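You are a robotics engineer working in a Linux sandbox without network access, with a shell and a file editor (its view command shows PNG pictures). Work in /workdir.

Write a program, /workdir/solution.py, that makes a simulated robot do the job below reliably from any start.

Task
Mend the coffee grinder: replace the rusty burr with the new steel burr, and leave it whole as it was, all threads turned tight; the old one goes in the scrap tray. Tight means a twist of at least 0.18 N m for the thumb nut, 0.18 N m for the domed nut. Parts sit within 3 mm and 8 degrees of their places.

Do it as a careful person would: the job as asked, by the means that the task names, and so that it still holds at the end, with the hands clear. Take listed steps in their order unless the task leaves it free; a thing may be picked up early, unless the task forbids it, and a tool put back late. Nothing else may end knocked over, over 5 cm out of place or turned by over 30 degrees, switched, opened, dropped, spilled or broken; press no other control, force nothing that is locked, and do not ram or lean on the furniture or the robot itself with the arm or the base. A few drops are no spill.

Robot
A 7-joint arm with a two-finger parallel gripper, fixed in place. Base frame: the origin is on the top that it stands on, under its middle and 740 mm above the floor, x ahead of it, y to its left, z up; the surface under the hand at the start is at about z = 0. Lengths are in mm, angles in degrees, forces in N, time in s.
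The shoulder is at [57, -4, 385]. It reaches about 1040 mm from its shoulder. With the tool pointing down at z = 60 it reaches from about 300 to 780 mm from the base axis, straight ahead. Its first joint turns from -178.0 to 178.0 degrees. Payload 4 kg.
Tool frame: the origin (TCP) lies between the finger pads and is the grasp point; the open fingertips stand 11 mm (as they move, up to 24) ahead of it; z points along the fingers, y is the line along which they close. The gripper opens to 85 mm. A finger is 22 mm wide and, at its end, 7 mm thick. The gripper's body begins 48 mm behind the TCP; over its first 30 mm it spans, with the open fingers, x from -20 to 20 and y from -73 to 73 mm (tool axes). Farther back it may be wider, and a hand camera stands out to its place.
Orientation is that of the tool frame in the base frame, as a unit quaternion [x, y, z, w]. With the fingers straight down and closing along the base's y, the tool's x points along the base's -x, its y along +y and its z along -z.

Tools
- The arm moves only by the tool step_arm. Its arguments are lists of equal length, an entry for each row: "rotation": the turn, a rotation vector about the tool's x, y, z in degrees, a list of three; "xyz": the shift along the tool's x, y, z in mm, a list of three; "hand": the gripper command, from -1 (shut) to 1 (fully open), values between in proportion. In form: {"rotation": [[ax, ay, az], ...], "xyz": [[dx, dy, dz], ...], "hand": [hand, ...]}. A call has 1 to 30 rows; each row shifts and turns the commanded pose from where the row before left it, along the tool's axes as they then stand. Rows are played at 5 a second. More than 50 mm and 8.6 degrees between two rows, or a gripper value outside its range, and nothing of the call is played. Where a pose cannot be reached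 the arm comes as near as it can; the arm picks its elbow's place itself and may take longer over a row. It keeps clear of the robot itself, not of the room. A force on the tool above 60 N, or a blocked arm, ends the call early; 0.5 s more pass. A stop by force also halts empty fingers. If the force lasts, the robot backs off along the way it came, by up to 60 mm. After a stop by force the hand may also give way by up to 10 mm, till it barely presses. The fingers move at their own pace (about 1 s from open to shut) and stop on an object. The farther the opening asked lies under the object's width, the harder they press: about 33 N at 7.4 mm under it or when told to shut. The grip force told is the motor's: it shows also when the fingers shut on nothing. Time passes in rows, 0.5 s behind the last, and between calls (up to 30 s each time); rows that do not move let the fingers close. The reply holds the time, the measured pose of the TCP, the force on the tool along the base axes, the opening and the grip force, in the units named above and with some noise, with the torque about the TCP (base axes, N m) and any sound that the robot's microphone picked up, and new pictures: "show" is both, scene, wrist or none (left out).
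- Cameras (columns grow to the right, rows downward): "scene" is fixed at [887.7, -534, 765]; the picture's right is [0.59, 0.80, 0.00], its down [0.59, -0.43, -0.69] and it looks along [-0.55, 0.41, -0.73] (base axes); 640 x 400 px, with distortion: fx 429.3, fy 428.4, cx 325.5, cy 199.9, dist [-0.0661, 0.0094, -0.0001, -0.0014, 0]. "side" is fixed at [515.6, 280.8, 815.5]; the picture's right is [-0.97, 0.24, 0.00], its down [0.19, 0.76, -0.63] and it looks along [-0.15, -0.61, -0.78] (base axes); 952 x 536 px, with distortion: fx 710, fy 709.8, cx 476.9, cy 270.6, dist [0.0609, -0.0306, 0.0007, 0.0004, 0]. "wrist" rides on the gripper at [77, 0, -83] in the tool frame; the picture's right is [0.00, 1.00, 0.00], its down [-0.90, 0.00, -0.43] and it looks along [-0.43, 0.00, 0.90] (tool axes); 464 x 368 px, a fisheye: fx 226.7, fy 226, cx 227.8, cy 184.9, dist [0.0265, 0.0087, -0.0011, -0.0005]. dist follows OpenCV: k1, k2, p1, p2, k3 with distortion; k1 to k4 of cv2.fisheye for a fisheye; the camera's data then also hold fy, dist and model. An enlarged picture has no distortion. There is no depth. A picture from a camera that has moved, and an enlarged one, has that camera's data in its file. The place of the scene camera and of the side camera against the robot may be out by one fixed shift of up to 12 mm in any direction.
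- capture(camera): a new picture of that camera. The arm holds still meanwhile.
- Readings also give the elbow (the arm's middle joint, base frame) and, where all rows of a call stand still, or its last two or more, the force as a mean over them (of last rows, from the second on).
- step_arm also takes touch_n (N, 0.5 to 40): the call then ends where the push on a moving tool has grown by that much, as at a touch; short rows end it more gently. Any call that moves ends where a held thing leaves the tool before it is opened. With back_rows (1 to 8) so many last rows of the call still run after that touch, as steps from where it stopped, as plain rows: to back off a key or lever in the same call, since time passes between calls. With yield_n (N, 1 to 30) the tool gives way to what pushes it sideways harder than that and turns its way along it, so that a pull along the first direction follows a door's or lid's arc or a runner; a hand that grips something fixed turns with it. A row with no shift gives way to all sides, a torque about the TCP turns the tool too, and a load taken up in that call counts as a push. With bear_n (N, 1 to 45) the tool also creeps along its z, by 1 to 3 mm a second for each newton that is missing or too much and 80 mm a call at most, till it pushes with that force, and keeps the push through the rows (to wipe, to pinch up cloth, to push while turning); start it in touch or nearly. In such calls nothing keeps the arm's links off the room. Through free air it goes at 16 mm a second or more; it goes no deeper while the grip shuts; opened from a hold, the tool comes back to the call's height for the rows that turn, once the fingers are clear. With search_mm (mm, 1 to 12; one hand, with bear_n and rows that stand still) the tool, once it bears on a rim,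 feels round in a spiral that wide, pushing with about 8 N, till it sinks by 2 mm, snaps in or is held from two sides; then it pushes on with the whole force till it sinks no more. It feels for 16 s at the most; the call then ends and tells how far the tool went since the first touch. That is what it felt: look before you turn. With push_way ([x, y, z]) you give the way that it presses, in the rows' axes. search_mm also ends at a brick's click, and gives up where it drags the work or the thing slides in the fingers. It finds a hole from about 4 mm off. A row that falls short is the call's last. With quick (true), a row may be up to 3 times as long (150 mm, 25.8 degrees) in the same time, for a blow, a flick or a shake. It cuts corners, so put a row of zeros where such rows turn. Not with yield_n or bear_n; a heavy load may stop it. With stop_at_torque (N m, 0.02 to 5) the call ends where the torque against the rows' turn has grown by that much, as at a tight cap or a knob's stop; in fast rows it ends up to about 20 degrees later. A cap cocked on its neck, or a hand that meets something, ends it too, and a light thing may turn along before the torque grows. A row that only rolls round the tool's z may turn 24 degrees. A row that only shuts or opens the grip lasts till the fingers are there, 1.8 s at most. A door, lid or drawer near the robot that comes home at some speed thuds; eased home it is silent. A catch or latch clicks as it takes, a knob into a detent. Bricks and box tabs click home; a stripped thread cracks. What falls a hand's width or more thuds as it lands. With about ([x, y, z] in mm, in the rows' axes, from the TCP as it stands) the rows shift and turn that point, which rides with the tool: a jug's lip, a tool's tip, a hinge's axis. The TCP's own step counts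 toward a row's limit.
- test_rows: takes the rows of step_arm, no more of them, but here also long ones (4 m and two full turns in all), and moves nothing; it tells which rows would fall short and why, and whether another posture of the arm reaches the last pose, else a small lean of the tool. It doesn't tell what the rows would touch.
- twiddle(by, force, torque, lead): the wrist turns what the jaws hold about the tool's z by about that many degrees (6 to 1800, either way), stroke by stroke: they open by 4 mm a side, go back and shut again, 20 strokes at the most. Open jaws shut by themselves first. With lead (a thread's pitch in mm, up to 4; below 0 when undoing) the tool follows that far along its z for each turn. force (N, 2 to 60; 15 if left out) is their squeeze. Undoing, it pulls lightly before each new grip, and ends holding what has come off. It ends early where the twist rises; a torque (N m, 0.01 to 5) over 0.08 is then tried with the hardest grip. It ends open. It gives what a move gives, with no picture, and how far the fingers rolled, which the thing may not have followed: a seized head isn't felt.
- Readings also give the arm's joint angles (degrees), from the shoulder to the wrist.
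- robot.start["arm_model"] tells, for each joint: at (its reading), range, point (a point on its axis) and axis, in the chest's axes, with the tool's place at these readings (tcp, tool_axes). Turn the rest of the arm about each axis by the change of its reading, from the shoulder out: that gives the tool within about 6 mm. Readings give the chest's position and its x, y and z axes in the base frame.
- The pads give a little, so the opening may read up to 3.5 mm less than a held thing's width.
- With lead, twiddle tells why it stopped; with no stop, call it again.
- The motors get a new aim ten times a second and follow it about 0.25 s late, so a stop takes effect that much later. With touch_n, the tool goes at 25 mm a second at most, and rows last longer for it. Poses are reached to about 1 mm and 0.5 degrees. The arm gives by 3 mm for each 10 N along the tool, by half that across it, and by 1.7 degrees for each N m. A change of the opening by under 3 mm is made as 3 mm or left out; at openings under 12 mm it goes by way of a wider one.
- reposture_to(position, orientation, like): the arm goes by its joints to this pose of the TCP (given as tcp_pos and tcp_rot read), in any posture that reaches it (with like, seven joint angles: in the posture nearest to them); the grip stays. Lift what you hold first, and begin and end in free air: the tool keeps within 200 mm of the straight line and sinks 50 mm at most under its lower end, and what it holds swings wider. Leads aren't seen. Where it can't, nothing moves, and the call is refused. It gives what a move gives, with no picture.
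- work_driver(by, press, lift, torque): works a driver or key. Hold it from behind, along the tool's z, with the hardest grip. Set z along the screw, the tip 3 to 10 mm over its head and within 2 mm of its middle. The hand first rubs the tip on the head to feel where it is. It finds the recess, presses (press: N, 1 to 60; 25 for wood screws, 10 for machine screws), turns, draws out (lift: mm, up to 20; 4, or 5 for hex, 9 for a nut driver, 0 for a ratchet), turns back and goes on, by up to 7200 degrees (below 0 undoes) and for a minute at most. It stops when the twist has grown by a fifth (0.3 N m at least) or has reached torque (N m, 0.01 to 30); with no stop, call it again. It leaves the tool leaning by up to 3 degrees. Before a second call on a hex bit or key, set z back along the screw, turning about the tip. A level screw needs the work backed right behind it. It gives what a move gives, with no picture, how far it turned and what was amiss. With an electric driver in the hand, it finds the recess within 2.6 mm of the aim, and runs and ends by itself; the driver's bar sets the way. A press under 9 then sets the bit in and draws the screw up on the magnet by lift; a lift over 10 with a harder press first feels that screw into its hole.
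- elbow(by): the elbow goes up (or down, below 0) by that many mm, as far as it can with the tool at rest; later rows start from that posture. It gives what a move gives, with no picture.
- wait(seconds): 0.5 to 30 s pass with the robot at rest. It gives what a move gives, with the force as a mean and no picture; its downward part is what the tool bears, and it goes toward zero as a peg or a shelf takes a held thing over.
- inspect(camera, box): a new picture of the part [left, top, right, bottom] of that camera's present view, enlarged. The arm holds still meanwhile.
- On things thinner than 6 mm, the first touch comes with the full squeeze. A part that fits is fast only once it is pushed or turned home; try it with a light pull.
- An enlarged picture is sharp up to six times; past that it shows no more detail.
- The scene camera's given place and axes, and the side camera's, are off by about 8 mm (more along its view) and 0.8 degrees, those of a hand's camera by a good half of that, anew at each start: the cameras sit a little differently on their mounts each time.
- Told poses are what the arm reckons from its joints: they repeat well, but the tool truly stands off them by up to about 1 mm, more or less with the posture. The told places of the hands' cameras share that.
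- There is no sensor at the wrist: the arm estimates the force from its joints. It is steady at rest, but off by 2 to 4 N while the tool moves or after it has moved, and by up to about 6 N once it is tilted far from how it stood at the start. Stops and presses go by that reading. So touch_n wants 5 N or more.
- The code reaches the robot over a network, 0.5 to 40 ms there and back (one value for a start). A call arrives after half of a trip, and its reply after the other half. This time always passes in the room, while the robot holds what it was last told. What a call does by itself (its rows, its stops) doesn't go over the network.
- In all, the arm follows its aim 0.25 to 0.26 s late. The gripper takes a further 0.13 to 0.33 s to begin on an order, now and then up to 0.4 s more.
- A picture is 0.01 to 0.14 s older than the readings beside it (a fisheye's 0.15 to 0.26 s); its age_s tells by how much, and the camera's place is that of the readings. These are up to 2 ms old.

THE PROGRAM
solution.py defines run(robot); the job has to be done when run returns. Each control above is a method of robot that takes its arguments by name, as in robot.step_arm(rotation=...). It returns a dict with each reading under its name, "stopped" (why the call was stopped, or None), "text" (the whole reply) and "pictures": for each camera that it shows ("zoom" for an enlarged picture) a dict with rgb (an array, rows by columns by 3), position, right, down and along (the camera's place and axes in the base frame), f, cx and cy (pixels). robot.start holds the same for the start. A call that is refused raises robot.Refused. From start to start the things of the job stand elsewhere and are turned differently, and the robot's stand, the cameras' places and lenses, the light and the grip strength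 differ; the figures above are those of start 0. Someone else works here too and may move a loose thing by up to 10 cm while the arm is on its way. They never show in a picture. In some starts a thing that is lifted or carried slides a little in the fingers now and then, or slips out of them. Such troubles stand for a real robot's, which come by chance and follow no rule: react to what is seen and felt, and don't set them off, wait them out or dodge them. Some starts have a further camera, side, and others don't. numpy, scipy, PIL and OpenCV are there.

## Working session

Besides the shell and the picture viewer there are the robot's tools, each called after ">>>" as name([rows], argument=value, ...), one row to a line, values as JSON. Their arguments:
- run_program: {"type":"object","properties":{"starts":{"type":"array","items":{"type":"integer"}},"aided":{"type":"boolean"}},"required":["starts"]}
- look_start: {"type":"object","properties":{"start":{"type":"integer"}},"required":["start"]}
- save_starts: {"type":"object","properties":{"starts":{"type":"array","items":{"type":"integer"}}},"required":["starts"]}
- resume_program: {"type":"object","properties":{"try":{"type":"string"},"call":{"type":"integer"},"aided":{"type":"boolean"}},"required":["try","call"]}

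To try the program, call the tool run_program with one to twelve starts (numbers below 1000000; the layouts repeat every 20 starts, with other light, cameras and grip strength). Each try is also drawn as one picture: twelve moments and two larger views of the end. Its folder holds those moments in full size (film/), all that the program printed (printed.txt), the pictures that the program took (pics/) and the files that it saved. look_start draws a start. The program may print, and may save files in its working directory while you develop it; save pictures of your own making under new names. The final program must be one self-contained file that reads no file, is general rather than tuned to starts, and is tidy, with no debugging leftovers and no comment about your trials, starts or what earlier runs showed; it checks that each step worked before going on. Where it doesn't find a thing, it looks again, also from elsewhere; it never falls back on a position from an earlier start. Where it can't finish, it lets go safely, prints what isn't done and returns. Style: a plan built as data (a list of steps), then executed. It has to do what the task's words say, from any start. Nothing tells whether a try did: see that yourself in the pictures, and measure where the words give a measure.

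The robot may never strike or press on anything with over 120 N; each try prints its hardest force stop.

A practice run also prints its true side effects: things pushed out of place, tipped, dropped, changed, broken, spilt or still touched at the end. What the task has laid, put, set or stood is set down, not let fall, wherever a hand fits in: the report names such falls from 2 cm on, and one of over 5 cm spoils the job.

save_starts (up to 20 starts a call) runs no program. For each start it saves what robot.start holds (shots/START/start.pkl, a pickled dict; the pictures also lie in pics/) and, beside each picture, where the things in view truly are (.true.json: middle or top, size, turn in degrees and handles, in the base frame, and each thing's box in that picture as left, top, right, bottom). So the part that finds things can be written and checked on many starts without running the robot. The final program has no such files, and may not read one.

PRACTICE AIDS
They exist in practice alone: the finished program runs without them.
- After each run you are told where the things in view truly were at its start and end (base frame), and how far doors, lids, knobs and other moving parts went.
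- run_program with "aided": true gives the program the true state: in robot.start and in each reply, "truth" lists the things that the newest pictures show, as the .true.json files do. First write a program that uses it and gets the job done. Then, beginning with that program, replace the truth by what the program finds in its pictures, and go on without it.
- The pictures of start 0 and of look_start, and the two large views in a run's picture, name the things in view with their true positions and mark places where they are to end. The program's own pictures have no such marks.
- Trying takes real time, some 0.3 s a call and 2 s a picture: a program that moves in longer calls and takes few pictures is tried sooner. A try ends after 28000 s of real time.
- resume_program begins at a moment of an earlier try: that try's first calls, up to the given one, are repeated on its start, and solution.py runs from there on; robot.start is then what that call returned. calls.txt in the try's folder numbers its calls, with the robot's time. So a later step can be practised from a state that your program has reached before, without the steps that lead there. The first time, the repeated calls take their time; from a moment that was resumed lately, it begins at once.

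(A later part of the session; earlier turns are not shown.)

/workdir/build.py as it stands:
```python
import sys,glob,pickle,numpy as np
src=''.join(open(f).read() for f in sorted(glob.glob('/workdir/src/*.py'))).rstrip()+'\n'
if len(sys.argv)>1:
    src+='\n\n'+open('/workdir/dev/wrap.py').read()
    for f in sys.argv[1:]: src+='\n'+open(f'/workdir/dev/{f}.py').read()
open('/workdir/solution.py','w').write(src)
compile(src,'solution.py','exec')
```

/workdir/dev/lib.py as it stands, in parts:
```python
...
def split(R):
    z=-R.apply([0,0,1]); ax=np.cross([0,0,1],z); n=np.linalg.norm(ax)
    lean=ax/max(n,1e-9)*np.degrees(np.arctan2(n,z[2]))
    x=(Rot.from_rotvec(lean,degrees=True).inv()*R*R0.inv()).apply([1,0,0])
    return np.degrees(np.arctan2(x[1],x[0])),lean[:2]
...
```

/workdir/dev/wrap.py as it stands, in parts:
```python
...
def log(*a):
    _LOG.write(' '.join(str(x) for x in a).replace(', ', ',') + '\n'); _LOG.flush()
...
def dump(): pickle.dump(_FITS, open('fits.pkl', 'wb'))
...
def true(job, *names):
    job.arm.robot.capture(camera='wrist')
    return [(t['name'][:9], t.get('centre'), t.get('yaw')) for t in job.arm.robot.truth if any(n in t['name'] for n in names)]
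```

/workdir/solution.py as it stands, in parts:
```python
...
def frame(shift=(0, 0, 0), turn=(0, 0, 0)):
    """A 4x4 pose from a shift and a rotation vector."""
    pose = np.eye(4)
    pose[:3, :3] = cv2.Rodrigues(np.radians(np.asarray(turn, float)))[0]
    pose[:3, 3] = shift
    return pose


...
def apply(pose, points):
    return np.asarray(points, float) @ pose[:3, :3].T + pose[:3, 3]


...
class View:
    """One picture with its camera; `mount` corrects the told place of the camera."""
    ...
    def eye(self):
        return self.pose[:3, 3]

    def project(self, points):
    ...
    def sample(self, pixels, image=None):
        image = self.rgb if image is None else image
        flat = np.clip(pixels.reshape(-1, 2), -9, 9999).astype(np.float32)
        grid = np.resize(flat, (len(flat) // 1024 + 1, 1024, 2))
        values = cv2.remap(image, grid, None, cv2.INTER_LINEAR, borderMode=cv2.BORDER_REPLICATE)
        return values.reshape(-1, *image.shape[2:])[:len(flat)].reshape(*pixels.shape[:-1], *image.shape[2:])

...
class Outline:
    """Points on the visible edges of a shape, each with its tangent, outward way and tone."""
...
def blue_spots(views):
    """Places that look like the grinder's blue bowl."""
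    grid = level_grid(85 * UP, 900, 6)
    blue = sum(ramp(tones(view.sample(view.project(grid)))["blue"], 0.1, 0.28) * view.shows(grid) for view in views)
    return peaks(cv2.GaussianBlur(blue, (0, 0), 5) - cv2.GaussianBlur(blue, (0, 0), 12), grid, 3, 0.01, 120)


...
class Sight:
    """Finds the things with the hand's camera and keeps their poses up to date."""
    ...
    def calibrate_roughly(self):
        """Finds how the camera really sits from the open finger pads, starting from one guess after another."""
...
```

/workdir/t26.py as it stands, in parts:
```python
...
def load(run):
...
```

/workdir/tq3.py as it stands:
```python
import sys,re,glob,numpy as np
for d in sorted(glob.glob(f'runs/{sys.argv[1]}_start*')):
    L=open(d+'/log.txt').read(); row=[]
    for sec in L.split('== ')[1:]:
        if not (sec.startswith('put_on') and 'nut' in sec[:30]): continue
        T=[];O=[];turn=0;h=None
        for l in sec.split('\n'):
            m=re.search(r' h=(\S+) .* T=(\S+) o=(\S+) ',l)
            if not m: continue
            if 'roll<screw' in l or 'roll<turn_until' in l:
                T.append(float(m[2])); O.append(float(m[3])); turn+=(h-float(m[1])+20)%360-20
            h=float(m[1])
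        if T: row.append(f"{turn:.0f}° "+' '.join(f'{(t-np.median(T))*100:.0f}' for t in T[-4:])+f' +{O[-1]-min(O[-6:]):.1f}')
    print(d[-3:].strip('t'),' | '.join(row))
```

>>> save_starts(starts=[1000,1001,1002,1003,1004,1005,1006,1007,1008,1009,1010,1011,1012,1013,1014,1015,1016,1017,1018,1019])

```text
shots/1000: start.pkl, pics/000_scene.true.json, pics/000_wrist.true.json, pics/000_side.true.json
shots/1001: start.pkl, pics/000_scene.true.json, pics/000_wrist.true.json, pics/000_side.true.json
shots/1002: start.pkl, pics/000_scene.true.json, pics/000_wrist.true.json, pics/000_side.true.json
shots/1003: start.pkl, pics/000_scene.true.json, pics/000_wrist.true.json, pics/000_side.true.json
shots/1004: start.pkl, pics/000_scene.true.json, pics/000_wrist.true.json, pics/000_side.true.json
shots/1005: start.pkl, pics/000_scene.true.json, pics/000_wrist.true.json, pics/000_side.true.json
shots/1006: start.pkl, pics/000_scene.true.json, pics/000_wrist.true.json, pics/000_side.true.json
shots/1007: start.pkl, pics/000_scene.true.json, pics/000_wrist.true.json, pics/000_side.true.json
shots/1008: start.pkl, pics/000_scene.true.json, pics/000_wrist.true.json, pics/000_side.true.json
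shots/1009: start.pkl, pics/000_scene.true.json, pics/000_wrist.true.json, pics/000_side.true.json
shots/1010: start.pkl, pics/000_scene.true.json, pics/000_wrist.true.json, pics/000_side.true.json
shots/1011: start.pkl, pics/000_scene.true.json, pics/000_wrist.true.json, pics/000_side.true.json
shots/1012: start.pkl, pics/000_scene.true.json, pics/000_wrist.true.json, pics/000_side.true.json
shots/1013: start.pkl, pics/000_scene.true.json, pics/000_wrist.true.json, pics/000_side.true.json
shots/1014: start.pkl, pics/000_scene.true.json, pics/000_wrist.true.json, pics/000_side.true.json
shots/1015: start.pkl, pics/000_scene.true.json, pics/000_wrist.true.json, pics/000_side.true.json
shots/1016: start.pkl, pics/000_scene.true.json, pics/000_wrist.true.json, pics/000_side.true.json
shots/1017: start.pkl, pics/000_scene.true.json, pics/000_wrist.true.json, pics/000_side.true.json
shots/1018: start.pkl, pics/000_scene.true.json, pics/000_wrist.true.json, pics/000_side.true.json
shots/1019: start.pkl, pics/000_scene.true.json, pics/000_wrist.true.json, pics/000_side.true.json
```

>>> save_starts(starts=[1020,1021,1022,1023,1024,1025,1026,1027,1028,1029,1030,1031,1032,1033,1034,1035,1036,1037,1038,1039])

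```text
shots/1020: start.pkl, pics/000_scene.true.json, pics/000_wrist.true.json, pics/000_side.true.json
shots/1021: start.pkl, pics/000_scene.true.json, pics/000_wrist.true.json, pics/000_side.true.json
shots/1022: start.pkl, pics/000_scene.true.json, pics/000_wrist.true.json, pics/000_side.true.json
shots/1023: start.pkl, pics/000_scene.true.json, pics/000_wrist.true.json, pics/000_side.true.json
shots/1024: start.pkl, pics/000_scene.true.json, pics/000_wrist.true.json, pics/000_side.true.json
shots/1025: start.pkl, pics/000_scene.true.json, pics/000_wrist.true.json, pics/000_side.true.json
shots/1026: start.pkl, pics/000_scene.true.json, pics/000_wrist.true.json, pics/000_side.true.json
shots/1027: start.pkl, pics/000_scene.true.json, pics/000_wrist.true.json, pics/000_side.true.json
shots/1028: start.pkl, pics/000_scene.true.json, pics/000_wrist.true.json, pics/000_side.true.json
shots/1029: start.pkl, pics/000_scene.true.json, pics/000_wrist.true.json, pics/000_side.true.json
shots/1030: start.pkl, pics/000_scene.true.json, pics/000_wrist.true.json, pics/000_side.true.json
shots/1031: start.pkl, pics/000_scene.true.json, pics/000_wrist.true.json, pics/000_side.true.json
shots/1032: start.pkl, pics/000_scene.true.json, pics/000_wrist.true.json, pics/000_side.true.json
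shots/1033: start.pkl, pics/000_scene.true.json, pics/000_wrist.true.json, pics/000_side.true.json
shots/1034: start.pkl, pics/000_scene.true.json, pics/000_wrist.true.json, pics/000_side.true.json
shots/1035: start.pkl, pics/000_scene.true.json, pics/000_wrist.true.json, pics/000_side.true.json
shots/1036: start.pkl, pics/000_scene.true.json, pics/000_wrist.true.json, pics/000_side.true.json
shots/1037: start.pkl, pics/000_scene.true.json, pics/000_wrist.true.json, pics/000_side.true.json
shots/1038: start.pkl, pics/000_scene.true.json, pics/000_wrist.true.json, pics/000_side.true.json
shots/1039: start.pkl, pics/000_scene.true.json, pics/000_wrist.true.json, pics/000_side.true.json
```

>>> save_starts(starts=[1040,1041,1042,1043,1044,1045,1046,1047,1048,1049,1050,1051,1052,1053,1054,1055,1056,1057,1058,1059])

```text
shots/1040: start.pkl, pics/000_scene.true.json, pics/000_wrist.true.json, pics/000_side.true.json
shots/1041: start.pkl, pics/000_scene.true.json, pics/000_wrist.true.json, pics/000_side.true.json
shots/1042: start.pkl, pics/000_scene.true.json, pics/000_wrist.true.json, pics/000_side.true.json
shots/1043: start.pkl, pics/000_scene.true.json, pics/000_wrist.true.json, pics/000_side.true.json
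shots/1044: start.pkl, pics/000_scene.true.json, pics/000_wrist.true.json, pics/000_side.true.json
shots/1045: start.pkl, pics/000_scene.true.json, pics/000_wrist.true.json, pics/000_side.true.json
shots/1046: start.pkl, pics/000_scene.true.json, pics/000_wrist.true.json, pics/000_side.true.json
shots/1047: start.pkl, pics/000_scene.true.json, pics/000_wrist.true.json, pics/000_side.true.json
shots/1048: start.pkl, pics/000_scene.true.json, pics/000_wrist.true.json, pics/000_side.true.json
shots/1049: start.pkl, pics/000_scene.true.json, pics/000_wrist.true.json, pics/000_side.true.json
shots/1050: start.pkl, pics/000_scene.true.json, pics/000_wrist.true.json, pics/000_side.true.json
shots/1051: start.pkl, pics/000_scene.true.json, pics/000_wrist.true.json, pics/000_side.true.json
shots/1052: start.pkl, pics/000_scene.true.json, pics/000_wrist.true.json, pics/000_side.true.json
shots/1053: start.pkl, pics/000_scene.true.json, pics/000_wrist.true.json, pics/000_side.true.json
shots/1054: start.pkl, pics/000_scene.true.json, pics/000_wrist.true.json, pics/000_side.true.json
shots/1055: start.pkl, pics/000_scene.true.json, pics/000_wrist.true.json, pics/000_side.true.json
shots/1056: start.pkl, pics/000_scene.true.json, pics/000_wrist.true.json, pics/000_side.true.json
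shots/1057: start.pkl, pics/000_scene.true.json, pics/000_wrist.true.json, pics/000_side.true.json
shots/1058: start.pkl, pics/000_scene.true.json, pics/000_wrist.true.json, pics/000_side.true.json
shots/1059: start.pkl, pics/000_scene.true.json, pics/000_wrist.true.json, pics/000_side.true.json
```

>>> save_starts(starts=[1060,1061,1062,1063,1064,1065,1066,1067,1068,1069,1070,1071,1072,1073,1074,1075,1076,1077,1078,1079])

```text
shots/1060: start.pkl, pics/000_scene.true.json, pics/000_wrist.true.json, pics/000_side.true.json
shots/1061: start.pkl, pics/000_scene.true.json, pics/000_wrist.true.json, pics/000_side.true.json
shots/1062: start.pkl, pics/000_scene.true.json, pics/000_wrist.true.json, pics/000_side.true.json
shots/1063: start.pkl, pics/000_scene.true.json, pics/000_wrist.true.json, pics/000_side.true.json
shots/1064: start.pkl, pics/000_scene.true.json, pics/000_wrist.true.json, pics/000_side.true.json
shots/1065: start.pkl, pics/000_scene.true.json, pics/000_wrist.true.json, pics/000_side.true.json
shots/1066: start.pkl, pics/000_scene.true.json, pics/000_wrist.true.json, pics/000_side.true.json
shots/1067: start.pkl, pics/000_scene.true.json, pics/000_wrist.true.json, pics/000_side.true.json
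shots/1068: start.pkl, pics/000_scene.true.json, pics/000_wrist.true.json, pics/000_side.true.json
shots/1069: start.pkl, pics/000_scene.true.json, pics/000_wrist.true.json, pics/000_side.true.json
shots/1070: start.pkl, pics/000_scene.true.json, pics/000_wrist.true.json, pics/000_side.true.json
shots/1071: start.pkl, pics/000_scene.true.json, pics/000_wrist.true.json, pics/000_side.true.json
shots/1072: start.pkl, pics/000_scene.true.json, pics/000_wrist.true.json, pics/000_side.true.json
shots/1073: start.pkl, pics/000_scene.true.json, pics/000_wrist.true.json, pics/000_side.true.json
shots/1074: start.pkl, pics/000_scene.true.json, pics/000_wrist.true.json, pics/000_side.true.json
shots/1075: start.pkl, pics/000_scene.true.json, pics/000_wrist.true.json, pics/000_side.true.json
shots/1076: start.pkl, pics/000_scene.true.json, pics/000_wrist.true.json, pics/000_side.true.json
shots/1077: start.pkl, pics/000_scene.true.json, pics/000_wrist.true.json, pics/000_side.true.json
shots/1078: start.pkl, pics/000_scene.true.json, pics/000_wrist.true.json, pics/000_side.true.json
shots/1079: start.pkl, pics/000_scene.true.json, pics/000_wrist.true.json, pics/000_side.true.json
```

>>> save_starts(starts=[1080,1081,1082,1083,1084,1085,1086,1087,1088,1089,1090,1091,1092,1093,1094,1095,1096,1097,1098,1099])

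```text
shots/1080: start.pkl, pics/000_scene.true.json, pics/000_wrist.true.json, pics/000_side.true.json
shots/1081: start.pkl, pics/000_scene.true.json, pics/000_wrist.true.json, pics/000_side.true.json
shots/1082: start.pkl, pics/000_scene.true.json, pics/000_wrist.true.json, pics/000_side.true.json
shots/1083: start.pkl, pics/000_scene.true.json, pics/000_wrist.true.json, pics/000_side.true.json
shots/1084: start.pkl, pics/000_scene.true.json, pics/000_wrist.true.json, pics/000_side.true.json
shots/1085: start.pkl, pics/000_scene.true.json, pics/000_wrist.true.json, pics/000_side.true.json
shots/1086: start.pkl, pics/000_scene.true.json, pics/000_wrist.true.json, pics/000_side.true.json
shots/1087: start.pkl, pics/000_scene.true.json, pics/000_wrist.true.json, pics/000_side.true.json
shots/1088: start.pkl, pics/000_scene.true.json, pics/000_wrist.true.json, pics/000_side.true.json
shots/1089: start.pkl, pics/000_scene.true.json, pics/000_wrist.true.json, pics/000_side.true.json
shots/1090: start.pkl, pics/000_scene.true.json, pics/000_wrist.true.json, pics/000_side.true.json
shots/1091: start.pkl, pics/000_scene.true.json, pics/000_wrist.true.json, pics/000_side.true.json
shots/1092: start.pkl, pics/000_scene.true.json, pics/000_wrist.true.json, pics/000_side.true.json
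shots/1093: start.pkl, pics/000_scene.true.json, pics/000_wrist.true.json, pics/000_side.true.json
shots/1094: start.pkl, pics/000_scene.true.json, pics/000_wrist.true.json, pics/000_side.true.json
shots/1095: start.pkl, pics/000_scene.true.json, pics/000_wrist.true.json, pics/000_side.true.json
shots/1096: start.pkl, pics/000_scene.true.json, pics/000_wrist.true.json, pics/000_side.true.json
shots/1097: start.pkl, pics/000_scene.true.json, pics/000_wrist.true.json, pics/000_side.true.json
shots/1098: start.pkl, pics/000_scene.true.json, pics/000_wrist.true.json, pics/000_side.true.json
shots/1099: start.pkl, pics/000_scene.true.json, pics/000_wrist.true.json, pics/000_side.true.json
```

>>> save_starts(starts=[1100,1101,1102,1103,1104,1105,1106,1107,1108,1109,1110,1111,1112,1113,1114,1115,1116,1117,1118,1119])

```text
shots/1100: start.pkl, pics/000_scene.true.json, pics/000_wrist.true.json, pics/000_side.true.json
shots/1101: start.pkl, pics/000_scene.true.json, pics/000_wrist.true.json, pics/000_side.true.json
shots/1102: start.pkl, pics/000_scene.true.json, pics/000_wrist.true.json, pics/000_side.true.json
shots/1103: start.pkl, pics/000_scene.true.json, pics/000_wrist.true.json, pics/000_side.true.json
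shots/1104: start.pkl, pics/000_scene.true.json, pics/000_wrist.true.json, pics/000_side.true.json
shots/1105: start.pkl, pics/000_scene.true.json, pics/000_wrist.true.json, pics/000_side.true.json
shots/1106: start.pkl, pics/000_scene.true.json, pics/000_wrist.true.json, pics/000_side.true.json
shots/1107: start.pkl, pics/000_scene.true.json, pics/000_wrist.true.json, pics/000_side.true.json
shots/1108: start.pkl, pics/000_scene.true.json, pics/000_wrist.true.json, pics/000_side.true.json
shots/1109: start.pkl, pics/000_scene.true.json, pics/000_wrist.true.json, pics/000_side.true.json
shots/1110: start.pkl, pics/000_scene.true.json, pics/000_wrist.true.json, pics/000_side.true.json
shots/1111: start.pkl, pics/000_scene.true.json, pics/000_wrist.true.json, pics/000_side.true.json
shots/1112: start.pkl, pics/000_scene.true.json, pics/000_wrist.true.json, pics/000_side.true.json
shots/1113: start.pkl, pics/000_scene.true.json, pics/000_wrist.true.json, pics/000_side.true.json
shots/1114: start.pkl, pics/000_scene.true.json, pics/000_wrist.true.json, pics/000_side.true.json
shots/1115: start.pkl, pics/000_scene.true.json, pics/000_wrist.true.json, pics/000_side.true.json
shots/1116: start.pkl, pics/000_scene.true.json, pics/000_wrist.true.json, pics/000_side.true.json
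shots/1117: start.pkl, pics/000_scene.true.json, pics/000_wrist.true.json, pics/000_side.true.json
shots/1118: start.pkl, pics/000_scene.true.json, pics/000_wrist.true.json, pics/000_side.true.json
shots/1119: start.pkl, pics/000_scene.true.json, pics/000_wrist.true.json, pics/000_side.true.json
```

>>> save_starts(starts=[1120,1121,1122,1123,1124,1125,1126,1127,1128,1129,1130,1131,1132,1133,1134,1135,1136,1137,1138,1139])

```text
shots/1120: start.pkl, pics/000_scene.true.json, pics/000_wrist.true.json, pics/000_side.true.json
shots/1121: start.pkl, pics/000_scene.true.json, pics/000_wrist.true.json, pics/000_side.true.json
shots/1122: start.pkl, pics/000_scene.true.json, pics/000_wrist.true.json, pics/000_side.true.json
shots/1123: start.pkl, pics/000_scene.true.json, pics/000_wrist.true.json, pics/000_side.true.json
shots/1124: start.pkl, pics/000_scene.true.json, pics/000_wrist.true.json, pics/000_side.true.json
shots/1125: start.pkl, pics/000_scene.true.json, pics/000_wrist.true.json, pics/000_side.true.json
shots/1126: start.pkl, pics/000_scene.true.json, pics/000_wrist.true.json, pics/000_side.true.json
shots/1127: start.pkl, pics/000_scene.true.json, pics/000_wrist.true.json, pics/000_side.true.json
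shots/1128: start.pkl, pics/000_scene.true.json, pics/000_wrist.true.json, pics/000_side.true.json
shots/1129: start.pkl, pics/000_scene.true.json, pics/000_wrist.true.json, pics/000_side.true.json
shots/1130: start.pkl, pics/000_scene.true.json, pics/000_wrist.true.json, pics/000_side.true.json
shots/1131: start.pkl, pics/000_scene.true.json, pics/000_wrist.true.json, pics/000_side.true.json
shots/1132: start.pkl, pics/000_scene.true.json, pics/000_wrist.true.json, pics/000_side.true.json
shots/1133: start.pkl, pics/000_scene.true.json, pics/000_wrist.true.json, pics/000_side.true.json
shots/1134: start.pkl, pics/000_scene.true.json, pics/000_wrist.true.json, pics/000_side.true.json
shots/1135: start.pkl, pics/000_scene.true.json, pics/000_wrist.true.json, pics/000_side.true.json
shots/1136: start.pkl, pics/000_scene.true.json, pics/000_wrist.true.json, pics/000_side.true.json
shots/1137: start.pkl, pics/000_scene.true.json, pics/000_wrist.true.json, pics/000_side.true.json
shots/1138: start.pkl, pics/000_scene.true.json, pics/000_wrist.true.json, pics/000_side.true.json
shots/1139: start.pkl, pics/000_scene.true.json, pics/000_wrist.true.json, pics/000_side.true.json
```

>>> save_starts(starts=[1140,1141,1142,1143,1144,1145,1146,1147,1148,1149,1150,1151,1152,1153,1154,1155,1156,1157,1158,1159])

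```text
shots/1140: start.pkl, pics/000_scene.true.json, pics/000_wrist.true.json, pics/000_side.true.json
shots/1141: start.pkl, pics/000_scene.true.json, pics/000_wrist.true.json, pics/000_side.true.json
shots/1142: start.pkl, pics/000_scene.true.json, pics/000_wrist.true.json, pics/000_side.true.json
shots/1143: start.pkl, pics/000_scene.true.json, pics/000_wrist.true.json, pics/000_side.true.json
shots/1144: start.pkl, pics/000_scene.true.json, pics/000_wrist.true.json, pics/000_side.true.json
shots/1145: start.pkl, pics/000_scene.true.json, pics/000_wrist.true.json, pics/000_side.true.json
shots/1146: start.pkl, pics/000_scene.true.json, pics/000_wrist.true.json, pics/000_side.true.json
shots/1147: start.pkl, pics/000_scene.true.json, pics/000_wrist.true.json, pics/000_side.true.json
shots/1148: start.pkl, pics/000_scene.true.json, pics/000_wrist.true.json, pics/000_side.true.json
shots/1149: start.pkl, pics/000_scene.true.json, pics/000_wrist.true.json, pics/000_side.true.json
shots/1150: start.pkl, pics/000_scene.true.json, pics/000_wrist.true.json, pics/000_side.true.json
shots/1151: start.pkl, pics/000_scene.true.json, pics/000_wrist.true.json, pics/000_side.true.json
shots/1152: start.pkl, pics/000_scene.true.json, pics/000_wrist.true.json, pics/000_side.true.json
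shots/1153: start.pkl, pics/000_scene.true.json, pics/000_wrist.true.json, pics/000_side.true.json
shots/1154: start.pkl, pics/000_scene.true.json, pics/000_wrist.true.json, pics/000_side.true.json
shots/1155: start.pkl, pics/000_scene.true.json, pics/000_wrist.true.json, pics/000_side.true.json
shots/1156: start.pkl, pics/000_scene.true.json, pics/000_wrist.true.json, pics/000_side.true.json
shots/1157: start.pkl, pics/000_scene.true.json, pics/000_wrist.true.json, pics/000_side.true.json
shots/1158: start.pkl, pics/000_scene.true.json, pics/000_wrist.true.json, pics/000_side.true.json
shots/1159: start.pkl, pics/000_scene.true.json, pics/000_wrist.true.json, pics/000_side.true.json
```

```bash
cd /workdir && cat > t43.py <<'EOF'
import json,glob,sys,types,pickle
exec(open('solution.py').read())
f0=fit; Q=[]
def fit(*a,**k): x,q=f0(*a,**k); Q.append(q); return x,q
R={}; G={}
for k in range(1000,1160):
    for f in glob.glob(f'shots/{k}/pics/*.true.json'):
        J=json.load(open(f)); J=J if isinstance(J,list) else J.get('things',[])
        for t in J:
            if t['name']=='bridge bar': G[k%20]=np.array(t.get('centre',t.get('middle')))
for k in range(1000,1160):
    s=pickle.load(open(f'shots/{k}/start.pkl','rb'))
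    T=frame(s['tcp_pos'],Rot.from_quat(s['tcp_rot']).as_rotvec(degrees=True)); v=View(s['pictures']['wrist'])
    o=types.SimpleNamespace(look_at_pads=lambda:v,arm=types.SimpleNamespace(pose=T),mount=np.eye(4)); Q.clear(); Sight.calibrate_roughly(o)
    v.pose=v.told@o.mount
    top=v.sample(v.project(apply(T,[(11,y*46.7,z) for y in(-1,1) for z in range(-22,0)]))).mean(0)
    c=v.rgb[30:200,120:340]; g=c.mean(2); hp=g-cv2.GaussianBlur(g,(0,0),1)
    dark=v.rgb[345:365,200:260].mean(2); noise=np.std(dark-cv2.GaussianBlur(dark,(0,0),2))
    ol=Outline(open_pads_shape,v,T); m=ol.tone=='dark'; pr=v.sample(ol.pixels[m][:,None]+np.arange(-4,5)[None,:,None]*ol.normal[m][:,None]).mean(2)
    sharp=np.median(np.abs(np.diff(pr)).max(1)/(np.ptp(pr,axis=1)+1))
    sp=blue_spots([View(p) for p in s['pictures'].values()]); d=[np.linalg.norm((x-G[k%20])[:2]) for x in sp]
    rank=next((i for i,x in enumerate(d) if x<100),9)
    R[k]=[*o.mount[:3,3],max(Q),v.focal[0],top.mean(),(top[2]-top[0])/top.sum(),(2*top[1]-top[0]-top[2])/top.sum(),np.median(g),noise,sharp,rank,s['opening']]
pickle.dump(R,open('screen.pkl','wb'))
K=np.array(list(R)); A=np.array(list(R.values()))
for i,n in enumerate('mx my mz q f padlight blue green table noise sharp rank opening'.split()):
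    o=np.argsort(A[:,i]); print(n,'med %.2f'%np.median(A[:,i]),'low',[f'{K[j]}:{A[j,i]:.2f}' for j in o[:2]],'high',[f'{K[j]}:{A[j,i]:.2f}' for j in o[-2:]])
EOF
OMP_NUM_THREADS=2 timeout 570 python3 t43.py
```

```text
mx med 0.72 low ['1040:-4.56', '1006:-4.26'] high ['1127:7.18', '1074:7.32']
my med -0.16 low ['1123:-7.31', '1043:-6.84'] high ['1049:6.64', '1110:8.50']
mz med 1.28 low ['1047:-16.11', '1055:-13.24'] high ['1021:13.85', '1142:16.04']
q med 0.99 low ['1004:0.90', '1101:0.93'] high ['1122:1.00', '1129:1.00']
f med 226.70 low ['1000:226.70', '1001:226.70'] high ['1158:226.70', '1159:226.70']
padlight med 94.53 low ['1016:50.41', '1068:62.50'] high ['1094:121.87', '1154:131.67']
blue med -0.02 low ['1088:-0.08', '1077:-0.07'] high ['1123:0.03', '1074:0.03']
green med -0.00 low ['1055:-0.03', '1031:-0.02'] high ['1046:0.02', '1015:0.02']
table med 179.83 low ['1016:86.33', '1150:114.00'] high ['1136:225.00', '1074:232.67']
noise med 1.64 low ['1034:0.55', '1123:0.59'] high ['1094:21.97', '1048:23.04']
sharp med 0.43 low ['1124:0.30', '1144:0.31'] high ['1046:0.53', '1057:0.53']
rank med 0.00 low ['1000:0.00', '1001:0.00'] high ['1158:0.00', '1159:0.00']
opening med 85.20 low ['1014:85.00', '1009:85.00'] high ['1152:85.30', '1159:85.30']
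```

```bash
cd /workdir && rm -rf src_035.bak; cp -r src src_035.bak; python3 build.py full
```

```text
(no output)
```

>>> run_program(starts=[77,1142,1047,1110,1074,1016,1088,1123,1055,1124,1136,1150])

```text
start 77: the program ran to its end; ended at 1444 s after 1137 calls; force stops 0; side effects: none; picture: runs/044_start77/film.png
truly, at the start (base frame, mm): new steel burr middle [285.0, -208.0, 30.0], turned 13.0 degrees; bridge bar middle [480.0, -195.0, 119.0], turned 0.0 degrees; grinder crank middle [480.0, -232.0, 150.0], turned 0.0 degrees; thumb nut middle [418.0, -195.0, 132.0], turned 0.0 degrees; thumb nut middle [542.0, -195.0, 132.0], turned 0.0 degrees; domed nut middle [480.0, -195.0, 160.0], turned 0.0 degrees; rusty burr middle [480.0, -195.0, 90.0], turned 0.0 degrees; mend scrap top [652.0, -175.0, 13.0], turned -4.0 degrees
truly, at the end (base frame, mm): new steel burr middle [477.0, -193.0, 90.0], turned 33.0 degrees; bridge bar middle [478.0, -193.0, 119.0], turned -2.0 degrees; grinder crank middle [476.0, -229.0, 150.0], turned -2.0 degrees; thumb nut middle [415.0, -191.0, 132.0], turned -149.0 degrees; thumb nut middle [539.0, -195.0, 132.0], turned -70.0 degrees; domed nut middle [477.0, -193.0, 160.0], turned -152.0 degrees; rusty burr middle [653.0, -174.0, 34.0], turned 17.0 degrees; mend scrap top [653.0, -174.0, 13.0], turned -4.0 degrees; blue coffee grinder middle [477.0, -193.0, 85.0], turned -2.0 degrees; grey project board middle [481.0, -214.0, 5.0], turned 0.0 degrees; scrap tray middle [653.0, -174.0, 21.0], turned -4.0 degrees
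The grinder is mended.
[1137, 262] 1444.2

start 1142: the program ran to its end; ended at 1488 s after 1158 calls; force stops 0; side effects: none; picture: runs/044_start1142/film.png
truly, at the start (base frame, mm): new steel burr middle [506.0, -93.0, 30.0], turned 79.0 degrees; bridge bar middle [654.0, 25.0, 119.0], turned 45.0 degrees; grinder crank middle [680.0, -1.0, 150.0], turned 45.0 degrees; thumb nut middle [610.0, -19.0, 132.0], turned 45.0 degrees; thumb nut middle [698.0, 69.0, 132.0], turned 45.0 degrees; domed nut middle [654.0, 25.0, 160.0], turned 45.0 degrees; rusty burr middle [654.0, 25.0, 90.0], turned 45.0 degrees; mend scrap top [761.0, 161.0, 13.0], turned 41.0 degrees; blue coffee grinder middle [654.0, 25.0, 85.0], turned 45.0 degrees; grey project board middle [668.0, 11.0, 5.0], turned 45.0 degrees
truly, at the end (base frame, mm): new steel burr middle [656.0, 22.0, 90.0], turned 96.0 degrees; bridge bar middle [657.0, 23.0, 119.0], turned 45.0 degrees; grinder crank middle [682.0, -3.0, 150.0], turned 45.0 degrees; thumb nut middle [612.0, -21.0, 132.0], turned -91.0 degrees; thumb nut middle [700.0, 66.0, 132.0], turned -18.0 degrees; domed nut middle [656.0, 22.0, 160.0], turned -97.0 degrees; rusty burr middle [751.0, 150.0, 34.0], turned 61.0 degrees; mend scrap top [763.0, 160.0, 13.0], turned 41.0 degrees; blue coffee grinder middle [656.0, 22.0, 85.0], turned 45.0 degrees; grey project board middle [670.0, 10.0, 5.0], turned 45.0 degrees; scrap tray middle [763.0, 160.0, 21.0], turned 41.0 degrees
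The grinder is mended.
[1158, 260] 1487.5

start 1047: the program ran to its end; ended at 1551 s after 1215 calls; force stops 0; side effects: none; picture: runs/044_start1047/film.png
truly, at the start (base frame, mm): new steel burr middle [564.0, -66.0, 30.0], turned 79.0 degrees; bridge bar middle [654.0, 25.0, 119.0], turned 45.0 degrees; grinder crank middle [680.0, -1.0, 150.0], turned 45.0 degrees; thumb nut middle [610.0, -19.0, 132.0], turned 45.0 degrees; thumb nut middle [698.0, 69.0, 132.0], turned 45.0 degrees; domed nut middle [654.0, 25.0, 160.0], turned 45.0 degrees; rusty burr middle [654.0, 25.0, 90.0], turned 45.0 degrees; mend scrap top [771.0, 126.0, 13.0], turned 43.0 degrees
truly, at the end (base frame, mm): new steel burr middle [657.0, 24.0, 90.0], turned 97.0 degrees; bridge bar middle [657.0, 25.0, 119.0], turned 45.0 degrees; grinder crank middle [682.0, -1.0, 150.0], turned 45.0 degrees; thumb nut middle [613.0, -20.0, 132.0], turned -105.0 degrees; thumb nut middle [700.0, 68.0, 132.0], turned -7.0 degrees; domed nut middle [657.0, 24.0, 160.0], turned -107.0 degrees; rusty burr middle [754.0, 122.0, 34.0], turned 82.0 degrees; mend scrap top [773.0, 126.0, 13.0], turned 43.0 degrees; blue coffee grinder middle [657.0, 24.0, 85.0], turned 45.0 degrees; grey project board middle [670.0, 11.0, 5.0], turned 45.0 degrees; scrap tray middle [773.0, 126.0, 21.0], turned 43.0 degrees
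The grinder is mended.
[1215, 274] 1551.4

start 1110: the program ran to its end; ended at 1451 s after 1162 calls; force stops 0; side effects: none; picture: runs/044_start1110/film.png
truly, at the start (base frame, mm): new steel burr middle [1.0, -268.0, 30.0], turned 34.0 degrees; bridge bar middle [202.0, -407.0, 119.0], turned -45.0 degrees; grinder crank middle [176.0, -432.0, 150.0], turned -45.0 degrees; thumb nut middle [158.0, -363.0, 132.0], turned -45.0 degrees; thumb nut middle [245.0, -450.0, 132.0], turned -45.0 degrees; domed nut middle [202.0, -407.0, 160.0], turned -45.0 degrees; rusty burr middle [202.0, -407.0, 90.0], turned -45.0 degrees; mend scrap top [328.0, -492.0, 13.0], turned 22.0 degrees; blue coffee grinder middle [202.0, -407.0, 85.0], turned -45.0 degrees; scrap tray middle [328.0, -492.0, 21.0], turned 22.0 degrees; grey project board middle [187.0, -421.0, 5.0], turned -45.0 degrees
truly, at the end (base frame, mm): new steel burr middle [200.0, -405.0, 90.0], turned 74.0 degrees; bridge bar middle [201.0, -404.0, 119.0], turned -45.0 degrees; grinder crank middle [175.0, -430.0, 150.0], turned -45.0 degrees; thumb nut middle [157.0, -361.0, 132.0], turned 168.0 degrees; thumb nut middle [245.0, -448.0, 132.0], turned -94.0 degrees; domed nut middle [201.0, -404.0, 160.0], turned 180.0 degrees; rusty burr middle [329.0, -494.0, 34.0], turned -32.0 degrees; mend scrap top [328.0, -493.0, 13.0], turned 22.0 degrees; blue coffee grinder middle [201.0, -404.0, 85.0], turned -45.0 degrees; grey project board middle [188.0, -421.0, 5.0], turned -45.0 degrees; scrap tray middle [328.0, -493.0, 21.0], turned 22.0 degrees
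The grinder is mended.
[1162, 260] 1450.9

start 1074: the program ran to its end; ended at 1498 s after 1168 calls; force stops 0; side effects: none; picture: runs/044_start1074/film.png
truly, at the start (base frame, mm): new steel burr middle [498.0, -182.0, 30.0], turned 51.0 degrees; bridge bar middle [583.0, 25.0, 119.0], turned 45.0 degrees; grinder crank middle [609.0, -1.0, 150.0], turned 45.0 degrees; thumb nut middle [540.0, -19.0, 132.0], turned 45.0 degrees; thumb nut middle [627.0, 69.0, 132.0], turned 45.0 degrees; domed nut middle [583.0, 25.0, 160.0], turned 45.0 degrees; rusty burr middle [583.0, 25.0, 90.0], turned 45.0 degrees; mend scrap top [691.0, 161.0, 13.0], turned 41.0 degrees
truly, at the end (base frame, mm): new steel burr middle [584.0, 21.0, 90.0], turned 72.0 degrees; bridge bar middle [585.0, 20.0, 119.0], turned 46.0 degrees; grinder crank middle [610.0, -4.0, 150.0], turned 46.0 degrees; thumb nut middle [541.0, -25.0, 132.0], turned -18.0 degrees; thumb nut middle [627.0, 65.0, 132.0], turned -133.0 degrees; domed nut middle [584.0, 20.0, 160.0], turned -77.0 degrees; rusty burr middle [691.0, 160.0, 34.0], turned 59.0 degrees; mend scrap top [691.0, 159.0, 13.0], turned 41.0 degrees; blue coffee grinder middle [584.0, 20.0, 85.0], turned 46.0 degrees; grey project board middle [598.0, 9.0, 5.0], turned 45.0 degrees; scrap tray middle [691.0, 159.0, 21.0], turned 41.0 degrees
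Trouble: the first thumb nut slipped out of the fingers.
The grinder is mended.
[1168, 273] 1498.1

start 1016: the program ran to its end; ended at 1483 s after 1215 calls; force stops 0; side effects: none; picture: runs/044_start1016/film.png
truly, at the start (base frame, mm): new steel burr middle [300.0, -31.0, 30.0], turned 73.0 degrees; bridge bar middle [430.0, -95.0, 119.0], turned 0.0 degrees; grinder crank middle [430.0, -132.0, 150.0], turned 0.0 degrees; thumb nut middle [368.0, -95.0, 132.0], turned 0.0 degrees; thumb nut middle [492.0, -95.0, 132.0], turned 0.0 degrees; domed nut middle [430.0, -95.0, 160.0], turned 0.0 degrees; rusty burr middle [430.0, -95.0, 90.0], turned 0.0 degrees; mend scrap top [602.0, -75.0, 13.0], turned -4.0 degrees; blue coffee grinder middle [430.0, -95.0, 85.0], turned 0.0 degrees; grey project board middle [430.0, -115.0, 5.0], turned 0.0 degrees; scrap tray middle [602.0, -75.0, 21.0], turned -4.0 degrees
truly, at the end (base frame, mm): new steel burr middle [432.0, -81.0, 90.0], turned 65.0 degrees; bridge bar middle [432.0, -81.0, 119.0], turned 1.0 degrees; grinder crank middle [432.0, -117.0, 150.0], turned 1.0 degrees; thumb nut middle [370.0, -83.0, 132.0], turned -139.0 degrees; thumb nut middle [494.0, -80.0, 132.0], turned -117.0 degrees; domed nut middle [432.0, -81.0, 160.0], turned -109.0 degrees; rusty burr middle [605.0, -72.0, 34.0], turned 16.0 degrees; mend scrap top [604.0, -73.0, 13.0], turned -4.0 degrees; blue coffee grinder middle [432.0, -81.0, 85.0], turned 1.0 degrees; grey project board middle [432.0, -113.0, 5.0], turned 0.0 degrees; scrap tray middle [604.0, -73.0, 21.0], turned -4.0 degrees
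Trouble: the bridge slipped out of the fingers.
The grinder is mended.
[1215, 268] 1483.1

start 1088: the program ran to its end; ended at 1449 s after 1162 calls; force stops 0; side effects: none; picture: runs/044_start1088/film.png
truly, at the start (base frame, mm): new steel burr middle [250.0, -259.0, 30.0], turned 56.0 degrees; bridge bar middle [480.0, -195.0, 119.0], turned 0.0 degrees; grinder crank middle [480.0, -232.0, 150.0], turned 0.0 degrees; thumb nut middle [418.0, -195.0, 132.0], turned 0.0 degrees; thumb nut middle [542.0, -195.0, 132.0], turned 0.0 degrees; domed nut middle [480.0, -195.0, 160.0], turned 0.0 degrees; rusty burr middle [480.0, -195.0, 90.0], turned 0.0 degrees; mend scrap top [652.0, -175.0, 13.0], turned -4.0 degrees; blue coffee grinder middle [480.0, -195.0, 85.0], turned 0.0 degrees; scrap tray middle [652.0, -175.0, 21.0], turned -4.0 degrees; grey project board middle [480.0, -215.0, 5.0], turned 0.0 degrees
truly, at the end (base frame, mm): new steel burr middle [478.0, -198.0, 90.0], turned 89.0 degrees; bridge bar middle [479.0, -197.0, 119.0], turned 1.0 degrees; grinder crank middle [479.0, -233.0, 150.0], turned 1.0 degrees; thumb nut middle [416.0, -198.0, 132.0], turned -92.0 degrees; thumb nut middle [540.0, -196.0, 132.0], turned -149.0 degrees; domed nut middle [478.0, -197.0, 160.0], turned -149.0 degrees; rusty burr middle [653.0, -176.0, 34.0], turned 17.0 degrees; mend scrap top [653.0, -176.0, 13.0], turned -4.0 degrees; blue coffee grinder middle [478.0, -197.0, 85.0], turned 1.0 degrees; grey project board middle [481.0, -216.0, 5.0], turned 0.0 degrees; scrap tray middle [653.0, -176.0, 21.0], turned -4.0 degrees
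The grinder is mended.
[1162, 265] 1449.0

start 1123: the program ran to its end; ended at 1443 s after 1131 calls; force stops 0; side effects: none; picture: runs/044_start1123/film.png
truly, at the start (base frame, mm): new steel burr middle [479.0, 151.0, 30.0], turned 28.0 degrees; bridge bar middle [445.0, 380.0, 119.0], turned 90.0 degrees; grinder crank middle [482.0, 380.0, 150.0], turned 90.0 degrees; thumb nut middle [445.0, 318.0, 132.0], turned 90.0 degrees; thumb nut middle [445.0, 442.0, 132.0], turned 90.0 degrees; domed nut middle [445.0, 380.0, 160.0], turned 90.0 degrees; rusty burr middle [445.0, 380.0, 90.0], turned 90.0 degrees; mend scrap top [425.0, 552.0, 13.0], turned 86.0 degrees
truly, at the end (base frame, mm): new steel burr middle [447.0, 379.0, 90.0], turned 58.0 degrees; bridge bar middle [447.0, 380.0, 119.0], turned 90.0 degrees; grinder crank middle [483.0, 379.0, 150.0], turned 90.0 degrees; thumb nut middle [447.0, 317.0, 132.0], turned 31.0 degrees; thumb nut middle [447.0, 441.0, 132.0], turned -91.0 degrees; domed nut middle [447.0, 379.0, 160.0], turned -63.0 degrees; rusty burr middle [422.0, 551.0, 34.0], turned 105.0 degrees; mend scrap top [425.0, 552.0, 13.0], turned 86.0 degrees; blue coffee grinder middle [447.0, 379.0, 85.0], turned 90.0 degrees; grey project board middle [465.0, 380.0, 5.0], turned 90.0 degrees; scrap tray middle [425.0, 552.0, 21.0], turned 86.0 degrees
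The grinder is mended.
[1131, 260] 1443.5

start 1055: the program ran to its end; ended at 1509 s after 1205 calls; force stops 0; side effects: none; picture: runs/044_start1055/film.png
truly, at the start (base frame, mm): new steel burr middle [576.0, -87.0, 30.0], turned -175.0 degrees; bridge bar middle [654.0, 25.0, 119.0], turned 45.0 degrees; grinder crank middle [680.0, -1.0, 150.0], turned 45.0 degrees; thumb nut middle [610.0, -19.0, 132.0], turned 45.0 degrees; thumb nut middle [698.0, 69.0, 132.0], turned 45.0 degrees; domed nut middle [654.0, 25.0, 160.0], turned 45.0 degrees; rusty burr middle [654.0, 25.0, 90.0], turned 45.0 degrees; mend scrap top [761.0, 161.0, 13.0], turned 41.0 degrees; blue coffee grinder middle [654.0, 25.0, 85.0], turned 45.0 degrees; grey project board middle [668.0, 11.0, 5.0], turned 45.0 degrees
truly, at the end (base frame, mm): new steel burr middle [656.0, 24.0, 90.0], turned -161.0 degrees; bridge bar middle [656.0, 25.0, 119.0], turned 45.0 degrees; grinder crank middle [681.0, -1.0, 150.0], turned 45.0 degrees; thumb nut middle [612.0, -19.0, 132.0], turned -94.0 degrees; thumb nut middle [700.0, 68.0, 132.0], turned -10.0 degrees; domed nut middle [656.0, 25.0, 160.0], turned -96.0 degrees; rusty burr middle [753.0, 151.0, 34.0], turned 60.0 degrees; mend scrap top [763.0, 161.0, 13.0], turned 41.0 degrees; blue coffee grinder middle [656.0, 25.0, 85.0], turned 45.0 degrees; grey project board middle [670.0, 11.0, 5.0], turned 45.0 degrees; scrap tray middle [763.0, 161.0, 21.0], turned 41.0 degrees
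Trouble: the new burr slipped out of the fingers.
The grinder is mended.
[1205, 268] 1509.3

start 1124: the program ran to its end; ended at 1513 s after 1189 calls; force stops 0; side effects: none; picture: runs/044_start1124/film.png
truly, at the start (base frame, mm): new steel burr middle [538.0, -187.0, 30.0], turned -167.0 degrees; bridge bar middle [654.0, 25.0, 119.0], turned 45.0 degrees; grinder crank middle [680.0, -1.0, 150.0], turned 45.0 degrees; thumb nut middle [610.0, -19.0, 132.0], turned 45.0 degrees; thumb nut middle [698.0, 69.0, 132.0], turned 45.0 degrees; domed nut middle [654.0, 25.0, 160.0], turned 45.0 degrees; rusty burr middle [654.0, 25.0, 90.0], turned 45.0 degrees; mend scrap top [761.0, 161.0, 13.0], turned 41.0 degrees
truly, at the end (base frame, mm): new steel burr middle [655.0, 25.0, 90.0], turned -149.0 degrees; bridge bar middle [655.0, 25.0, 119.0], turned 45.0 degrees; grinder crank middle [680.0, 0.0, 150.0], turned 45.0 degrees; thumb nut middle [611.0, -19.0, 132.0], turned -26.0 degrees; thumb nut middle [699.0, 69.0, 132.0], turned 2.0 degrees; domed nut middle [655.0, 25.0, 160.0], turned -97.0 degrees; rusty burr middle [751.0, 151.0, 34.0], turned 52.0 degrees; mend scrap top [763.0, 161.0, 13.0], turned 41.0 degrees; blue coffee grinder middle [655.0, 25.0, 85.0], turned 45.0 degrees; grey project board middle [669.0, 11.0, 5.0], turned 45.0 degrees; scrap tray middle [763.0, 161.0, 21.0], turned 41.0 degrees
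Trouble: the rusty burr slipped out of the fingers.
The grinder is mended.
[1189, 269] 1512.8

start 1136: the program ran to its end; ended at 1502 s after 1207 calls; force stops 0; side effects: none; picture: runs/044_start1136/film.png
truly, at the start (base frame, mm): new steel burr middle [300.0, -31.0, 30.0], turned 73.0 degrees; bridge bar middle [430.0, -95.0, 119.0], turned 0.0 degrees; grinder crank middle [430.0, -132.0, 150.0], turned 0.0 degrees; thumb nut middle [368.0, -95.0, 132.0], turned 0.0 degrees; thumb nut middle [492.0, -95.0, 132.0], turned 0.0 degrees; domed nut middle [430.0, -95.0, 160.0], turned 0.0 degrees; rusty burr middle [430.0, -95.0, 90.0], turned 0.0 degrees; mend scrap top [602.0, -75.0, 13.0], turned -4.0 degrees
truly, at the end (base frame, mm): new steel burr middle [429.0, -84.0, 90.0], turned 74.0 degrees; bridge bar middle [428.0, -84.0, 119.0], turned -1.0 degrees; grinder crank middle [427.0, -120.0, 150.0], turned 0.0 degrees; thumb nut middle [366.0, -84.0, 132.0], turned -136.0 degrees; thumb nut middle [490.0, -85.0, 132.0], turned -102.0 degrees; domed nut middle [428.0, -84.0, 160.0], turned -113.0 degrees; rusty burr middle [604.0, -73.0, 34.0], turned 16.0 degrees; mend scrap top [603.0, -73.0, 13.0], turned -4.0 degrees; blue coffee grinder middle [428.0, -84.0, 85.0], turned 0.0 degrees; grey project board middle [431.0, -113.0, 5.0], turned 0.0 degrees; scrap tray middle [603.0, -73.0, 21.0], turned -4.0 degrees
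Trouble: the bridge slipped out of the fingers.
The grinder is mended.
[1207, 269] 1501.7

start 1150: the program ran to its end; ended at 1488 s after 1183 calls; force stops 0; side effects: none; picture: runs/044_start1150/film.png
truly, at the start (base frame, mm): new steel burr middle [1.0, -268.0, 30.0], turned 34.0 degrees; bridge bar middle [202.0, -407.0, 119.0], turned -45.0 degrees; grinder crank middle [176.0, -432.0, 150.0], turned -45.0 degrees; thumb nut middle [158.0, -363.0, 132.0], turned -45.0 degrees; thumb nut middle [245.0, -450.0, 132.0], turned -45.0 degrees; domed nut middle [202.0, -407.0, 160.0], turned -45.0 degrees; rusty burr middle [202.0, -407.0, 90.0], turned -45.0 degrees; mend scrap top [328.0, -492.0, 13.0], turned 22.0 degrees; blue coffee grinder middle [202.0, -407.0, 85.0], turned -45.0 degrees; grey project board middle [187.0, -421.0, 5.0], turned -45.0 degrees; scrap tray middle [328.0, -492.0, 21.0], turned 22.0 degrees
truly, at the end (base frame, mm): new steel burr middle [200.0, -400.0, 90.0], turned 72.0 degrees; bridge bar middle [200.0, -400.0, 119.0], turned -46.0 degrees; grinder crank middle [174.0, -425.0, 150.0], turned -47.0 degrees; thumb nut middle [158.0, -355.0, 132.0], turned 168.0 degrees; thumb nut middle [243.0, -445.0, 132.0], turned -111.0 degrees; domed nut middle [200.0, -400.0, 160.0], turned 145.0 degrees; rusty burr middle [328.0, -494.0, 34.0], turned -33.0 degrees; mend scrap top [329.0, -492.0, 13.0], turned 22.0 degrees; blue coffee grinder middle [200.0, -400.0, 85.0], turned -47.0 degrees; grey project board middle [188.0, -420.0, 5.0], turned -45.0 degrees; scrap tray middle [329.0, -492.0, 21.0], turned 22.0 degrees
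The grinder is mended.
[1183, 264] 1488.3
```

```bash
cd /workdir && python3 build.py; python3 tq3.py 044 | cut -c1-130; python3 - <<'EOF'
import re,numpy as np
for s in (1016,1136):
    L=open(f'runs/044_start{s}/log.txt').read(); out=[]
    for sec in L.split('== ')[1:]:
        P=[eval(m) for m in re.findall(r'see_grinder\S* grinder .*? at=(\[.*?\])',sec)]
        F=[np.linalg.norm(eval(m)) for m in re.findall(r' F=(\[.*?\])',sec)]
        if P: out.append(f"{sec.split(' call')[0][:22]}:{P[-1][0]:.0f},{P[-1][1]:.0f} F{max(F):.0f}")
    print(s,' | '.join(out))
EOF
```

```text
016 2210° 8 2 48 42 +0.7 | 2208° 10 31 23 34 +1.1 | 2206° 6 19 49 33 +0.7
047 2191° 11 14 47 49 +0.7 | 2212° 13 34 38 40 +0.7 | 2224° 14 27 39 33 +1.1
055 2194° -5 23 37 46 +0.4 | 2272° 26 13 35 28 +0.8 | 2211° 16 48 21 42 +1.2
074 2188° 9 31 35 16 +0.9 | 2193° 3 16 36 39 +0.3 | 2197° 3 28 22 32 +1.2
088 2201° 8 32 45 31 +0.7 | 2217° 6 35 31 15 +1.1 | 2207° 21 22 33 28 +1.1
110 2187° 28 -9 37 64 +0.0 | 2205° 7 13 31 60 +0.4 | 2180° 13 17 25 54 +0.0
123 2219° 8 23 44 26 +0.7 | 2220° 4 6 39 40 +0.7 | 2216° -2 28 41 30 +0.5
124 2189° 24 16 35 43 +0.8 | 2209° 18 26 41 42 +0.8 | 2201° -1 24 30 38 +0.5
136 2191° -3 20 36 46 +0.5 | 2192° 16 25 39 31 +0.8 | 2209° 14 20 48 29 +0.8
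142 2208° -4 25 41 56 +0.7 | 2195° -3 24 33 42 +0.4 | 2204° -21 11 35 48 +0.4
150 2199° 8 24 44 20 +0.8 | 2192° 14 36 36 23 +1.1 | 2212° 21 11 38 46 +0.4
77 2190° -1 26 36 24 +0.9 | 2191° 6 15 42 36 +0.9 | 2277° 23 8 10 32 +0.9
1016 survey:431,-94 F3 | take_off domed nut:431,-93 F6 | take_off crank:430,-93 F3 | take_off first thumb n:435,-88 F8 | take_off second thumb :430,-83 F9 | take_off bridge:429,-84 F3 | scrap rusty burr:429,-84 F3 | put_on new burr:429,-84 F4 | put_on bridge:429,-84 F3 | put_on first thumb nut:430,-84 F10 | put_on second thumb nu:431,-82 F12 | put_on crank:431,-82 F3 | put_on domed nut:432,-81 F12 | check_seated first thu:432,-81 F2
1136 survey:431,-94 F4 | take_off domed nut:429,-94 F10 | take_off crank:430,-94 F4 | take_off first thumb n:432,-90 F5 | take_off second thumb :426,-86 F7 | take_off bridge:426,-87 F4 | take_off bridge:426,-87 F4 | scrap rusty burr:426,-87 F3 | put_on new burr:426,-87 F5 | put_on bridge:426,-87 F3 | put_on first thumb nut:427,-86 F10 | put_on second thumb nu:427,-85 F12 | put_on crank:427,-85 F5 | put_on domed nut:428,-84 F12 | check_seated first thu:428,-84 F3
```

```bash
cd /workdir && python3 build.py && cp solution.py solution_045.bak && awk 'length>120{print "long: "FNR}' solution.py; grep -cE "pickle|truth|open\(|Spy" solution.py; md5sum solution.py; tail -32 solution.py | head -22
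```

```text
0
0cb860c9187109b79626bb1d4d158106  solution.py

# ---------------------------------------------------------------- the plan

PLAN = [
    (Job.survey,),
    (Job.take_off, "domed nut"),
    (Job.take_off, "crank"),
    (Job.take_off, "first thumb nut"),
    (Job.take_off, "second thumb nut"),
    (Job.take_off, "bridge"),
    (Job.scrap, "rusty burr"),
    (Job.put_on, "new burr"),
    (Job.put_on, "bridge"),
    (Job.put_on, "first thumb nut"),
    (Job.put_on, "second thumb nut"),
    (Job.put_on, "crank"),
    (Job.put_on, "domed nut"),
    (Job.check_scrapped, "rusty burr"),
    (Job.check_seated, "first thumb nut", "second thumb nut", "crank", "domed nut"),
    (Job.hands_clear,),
]
```

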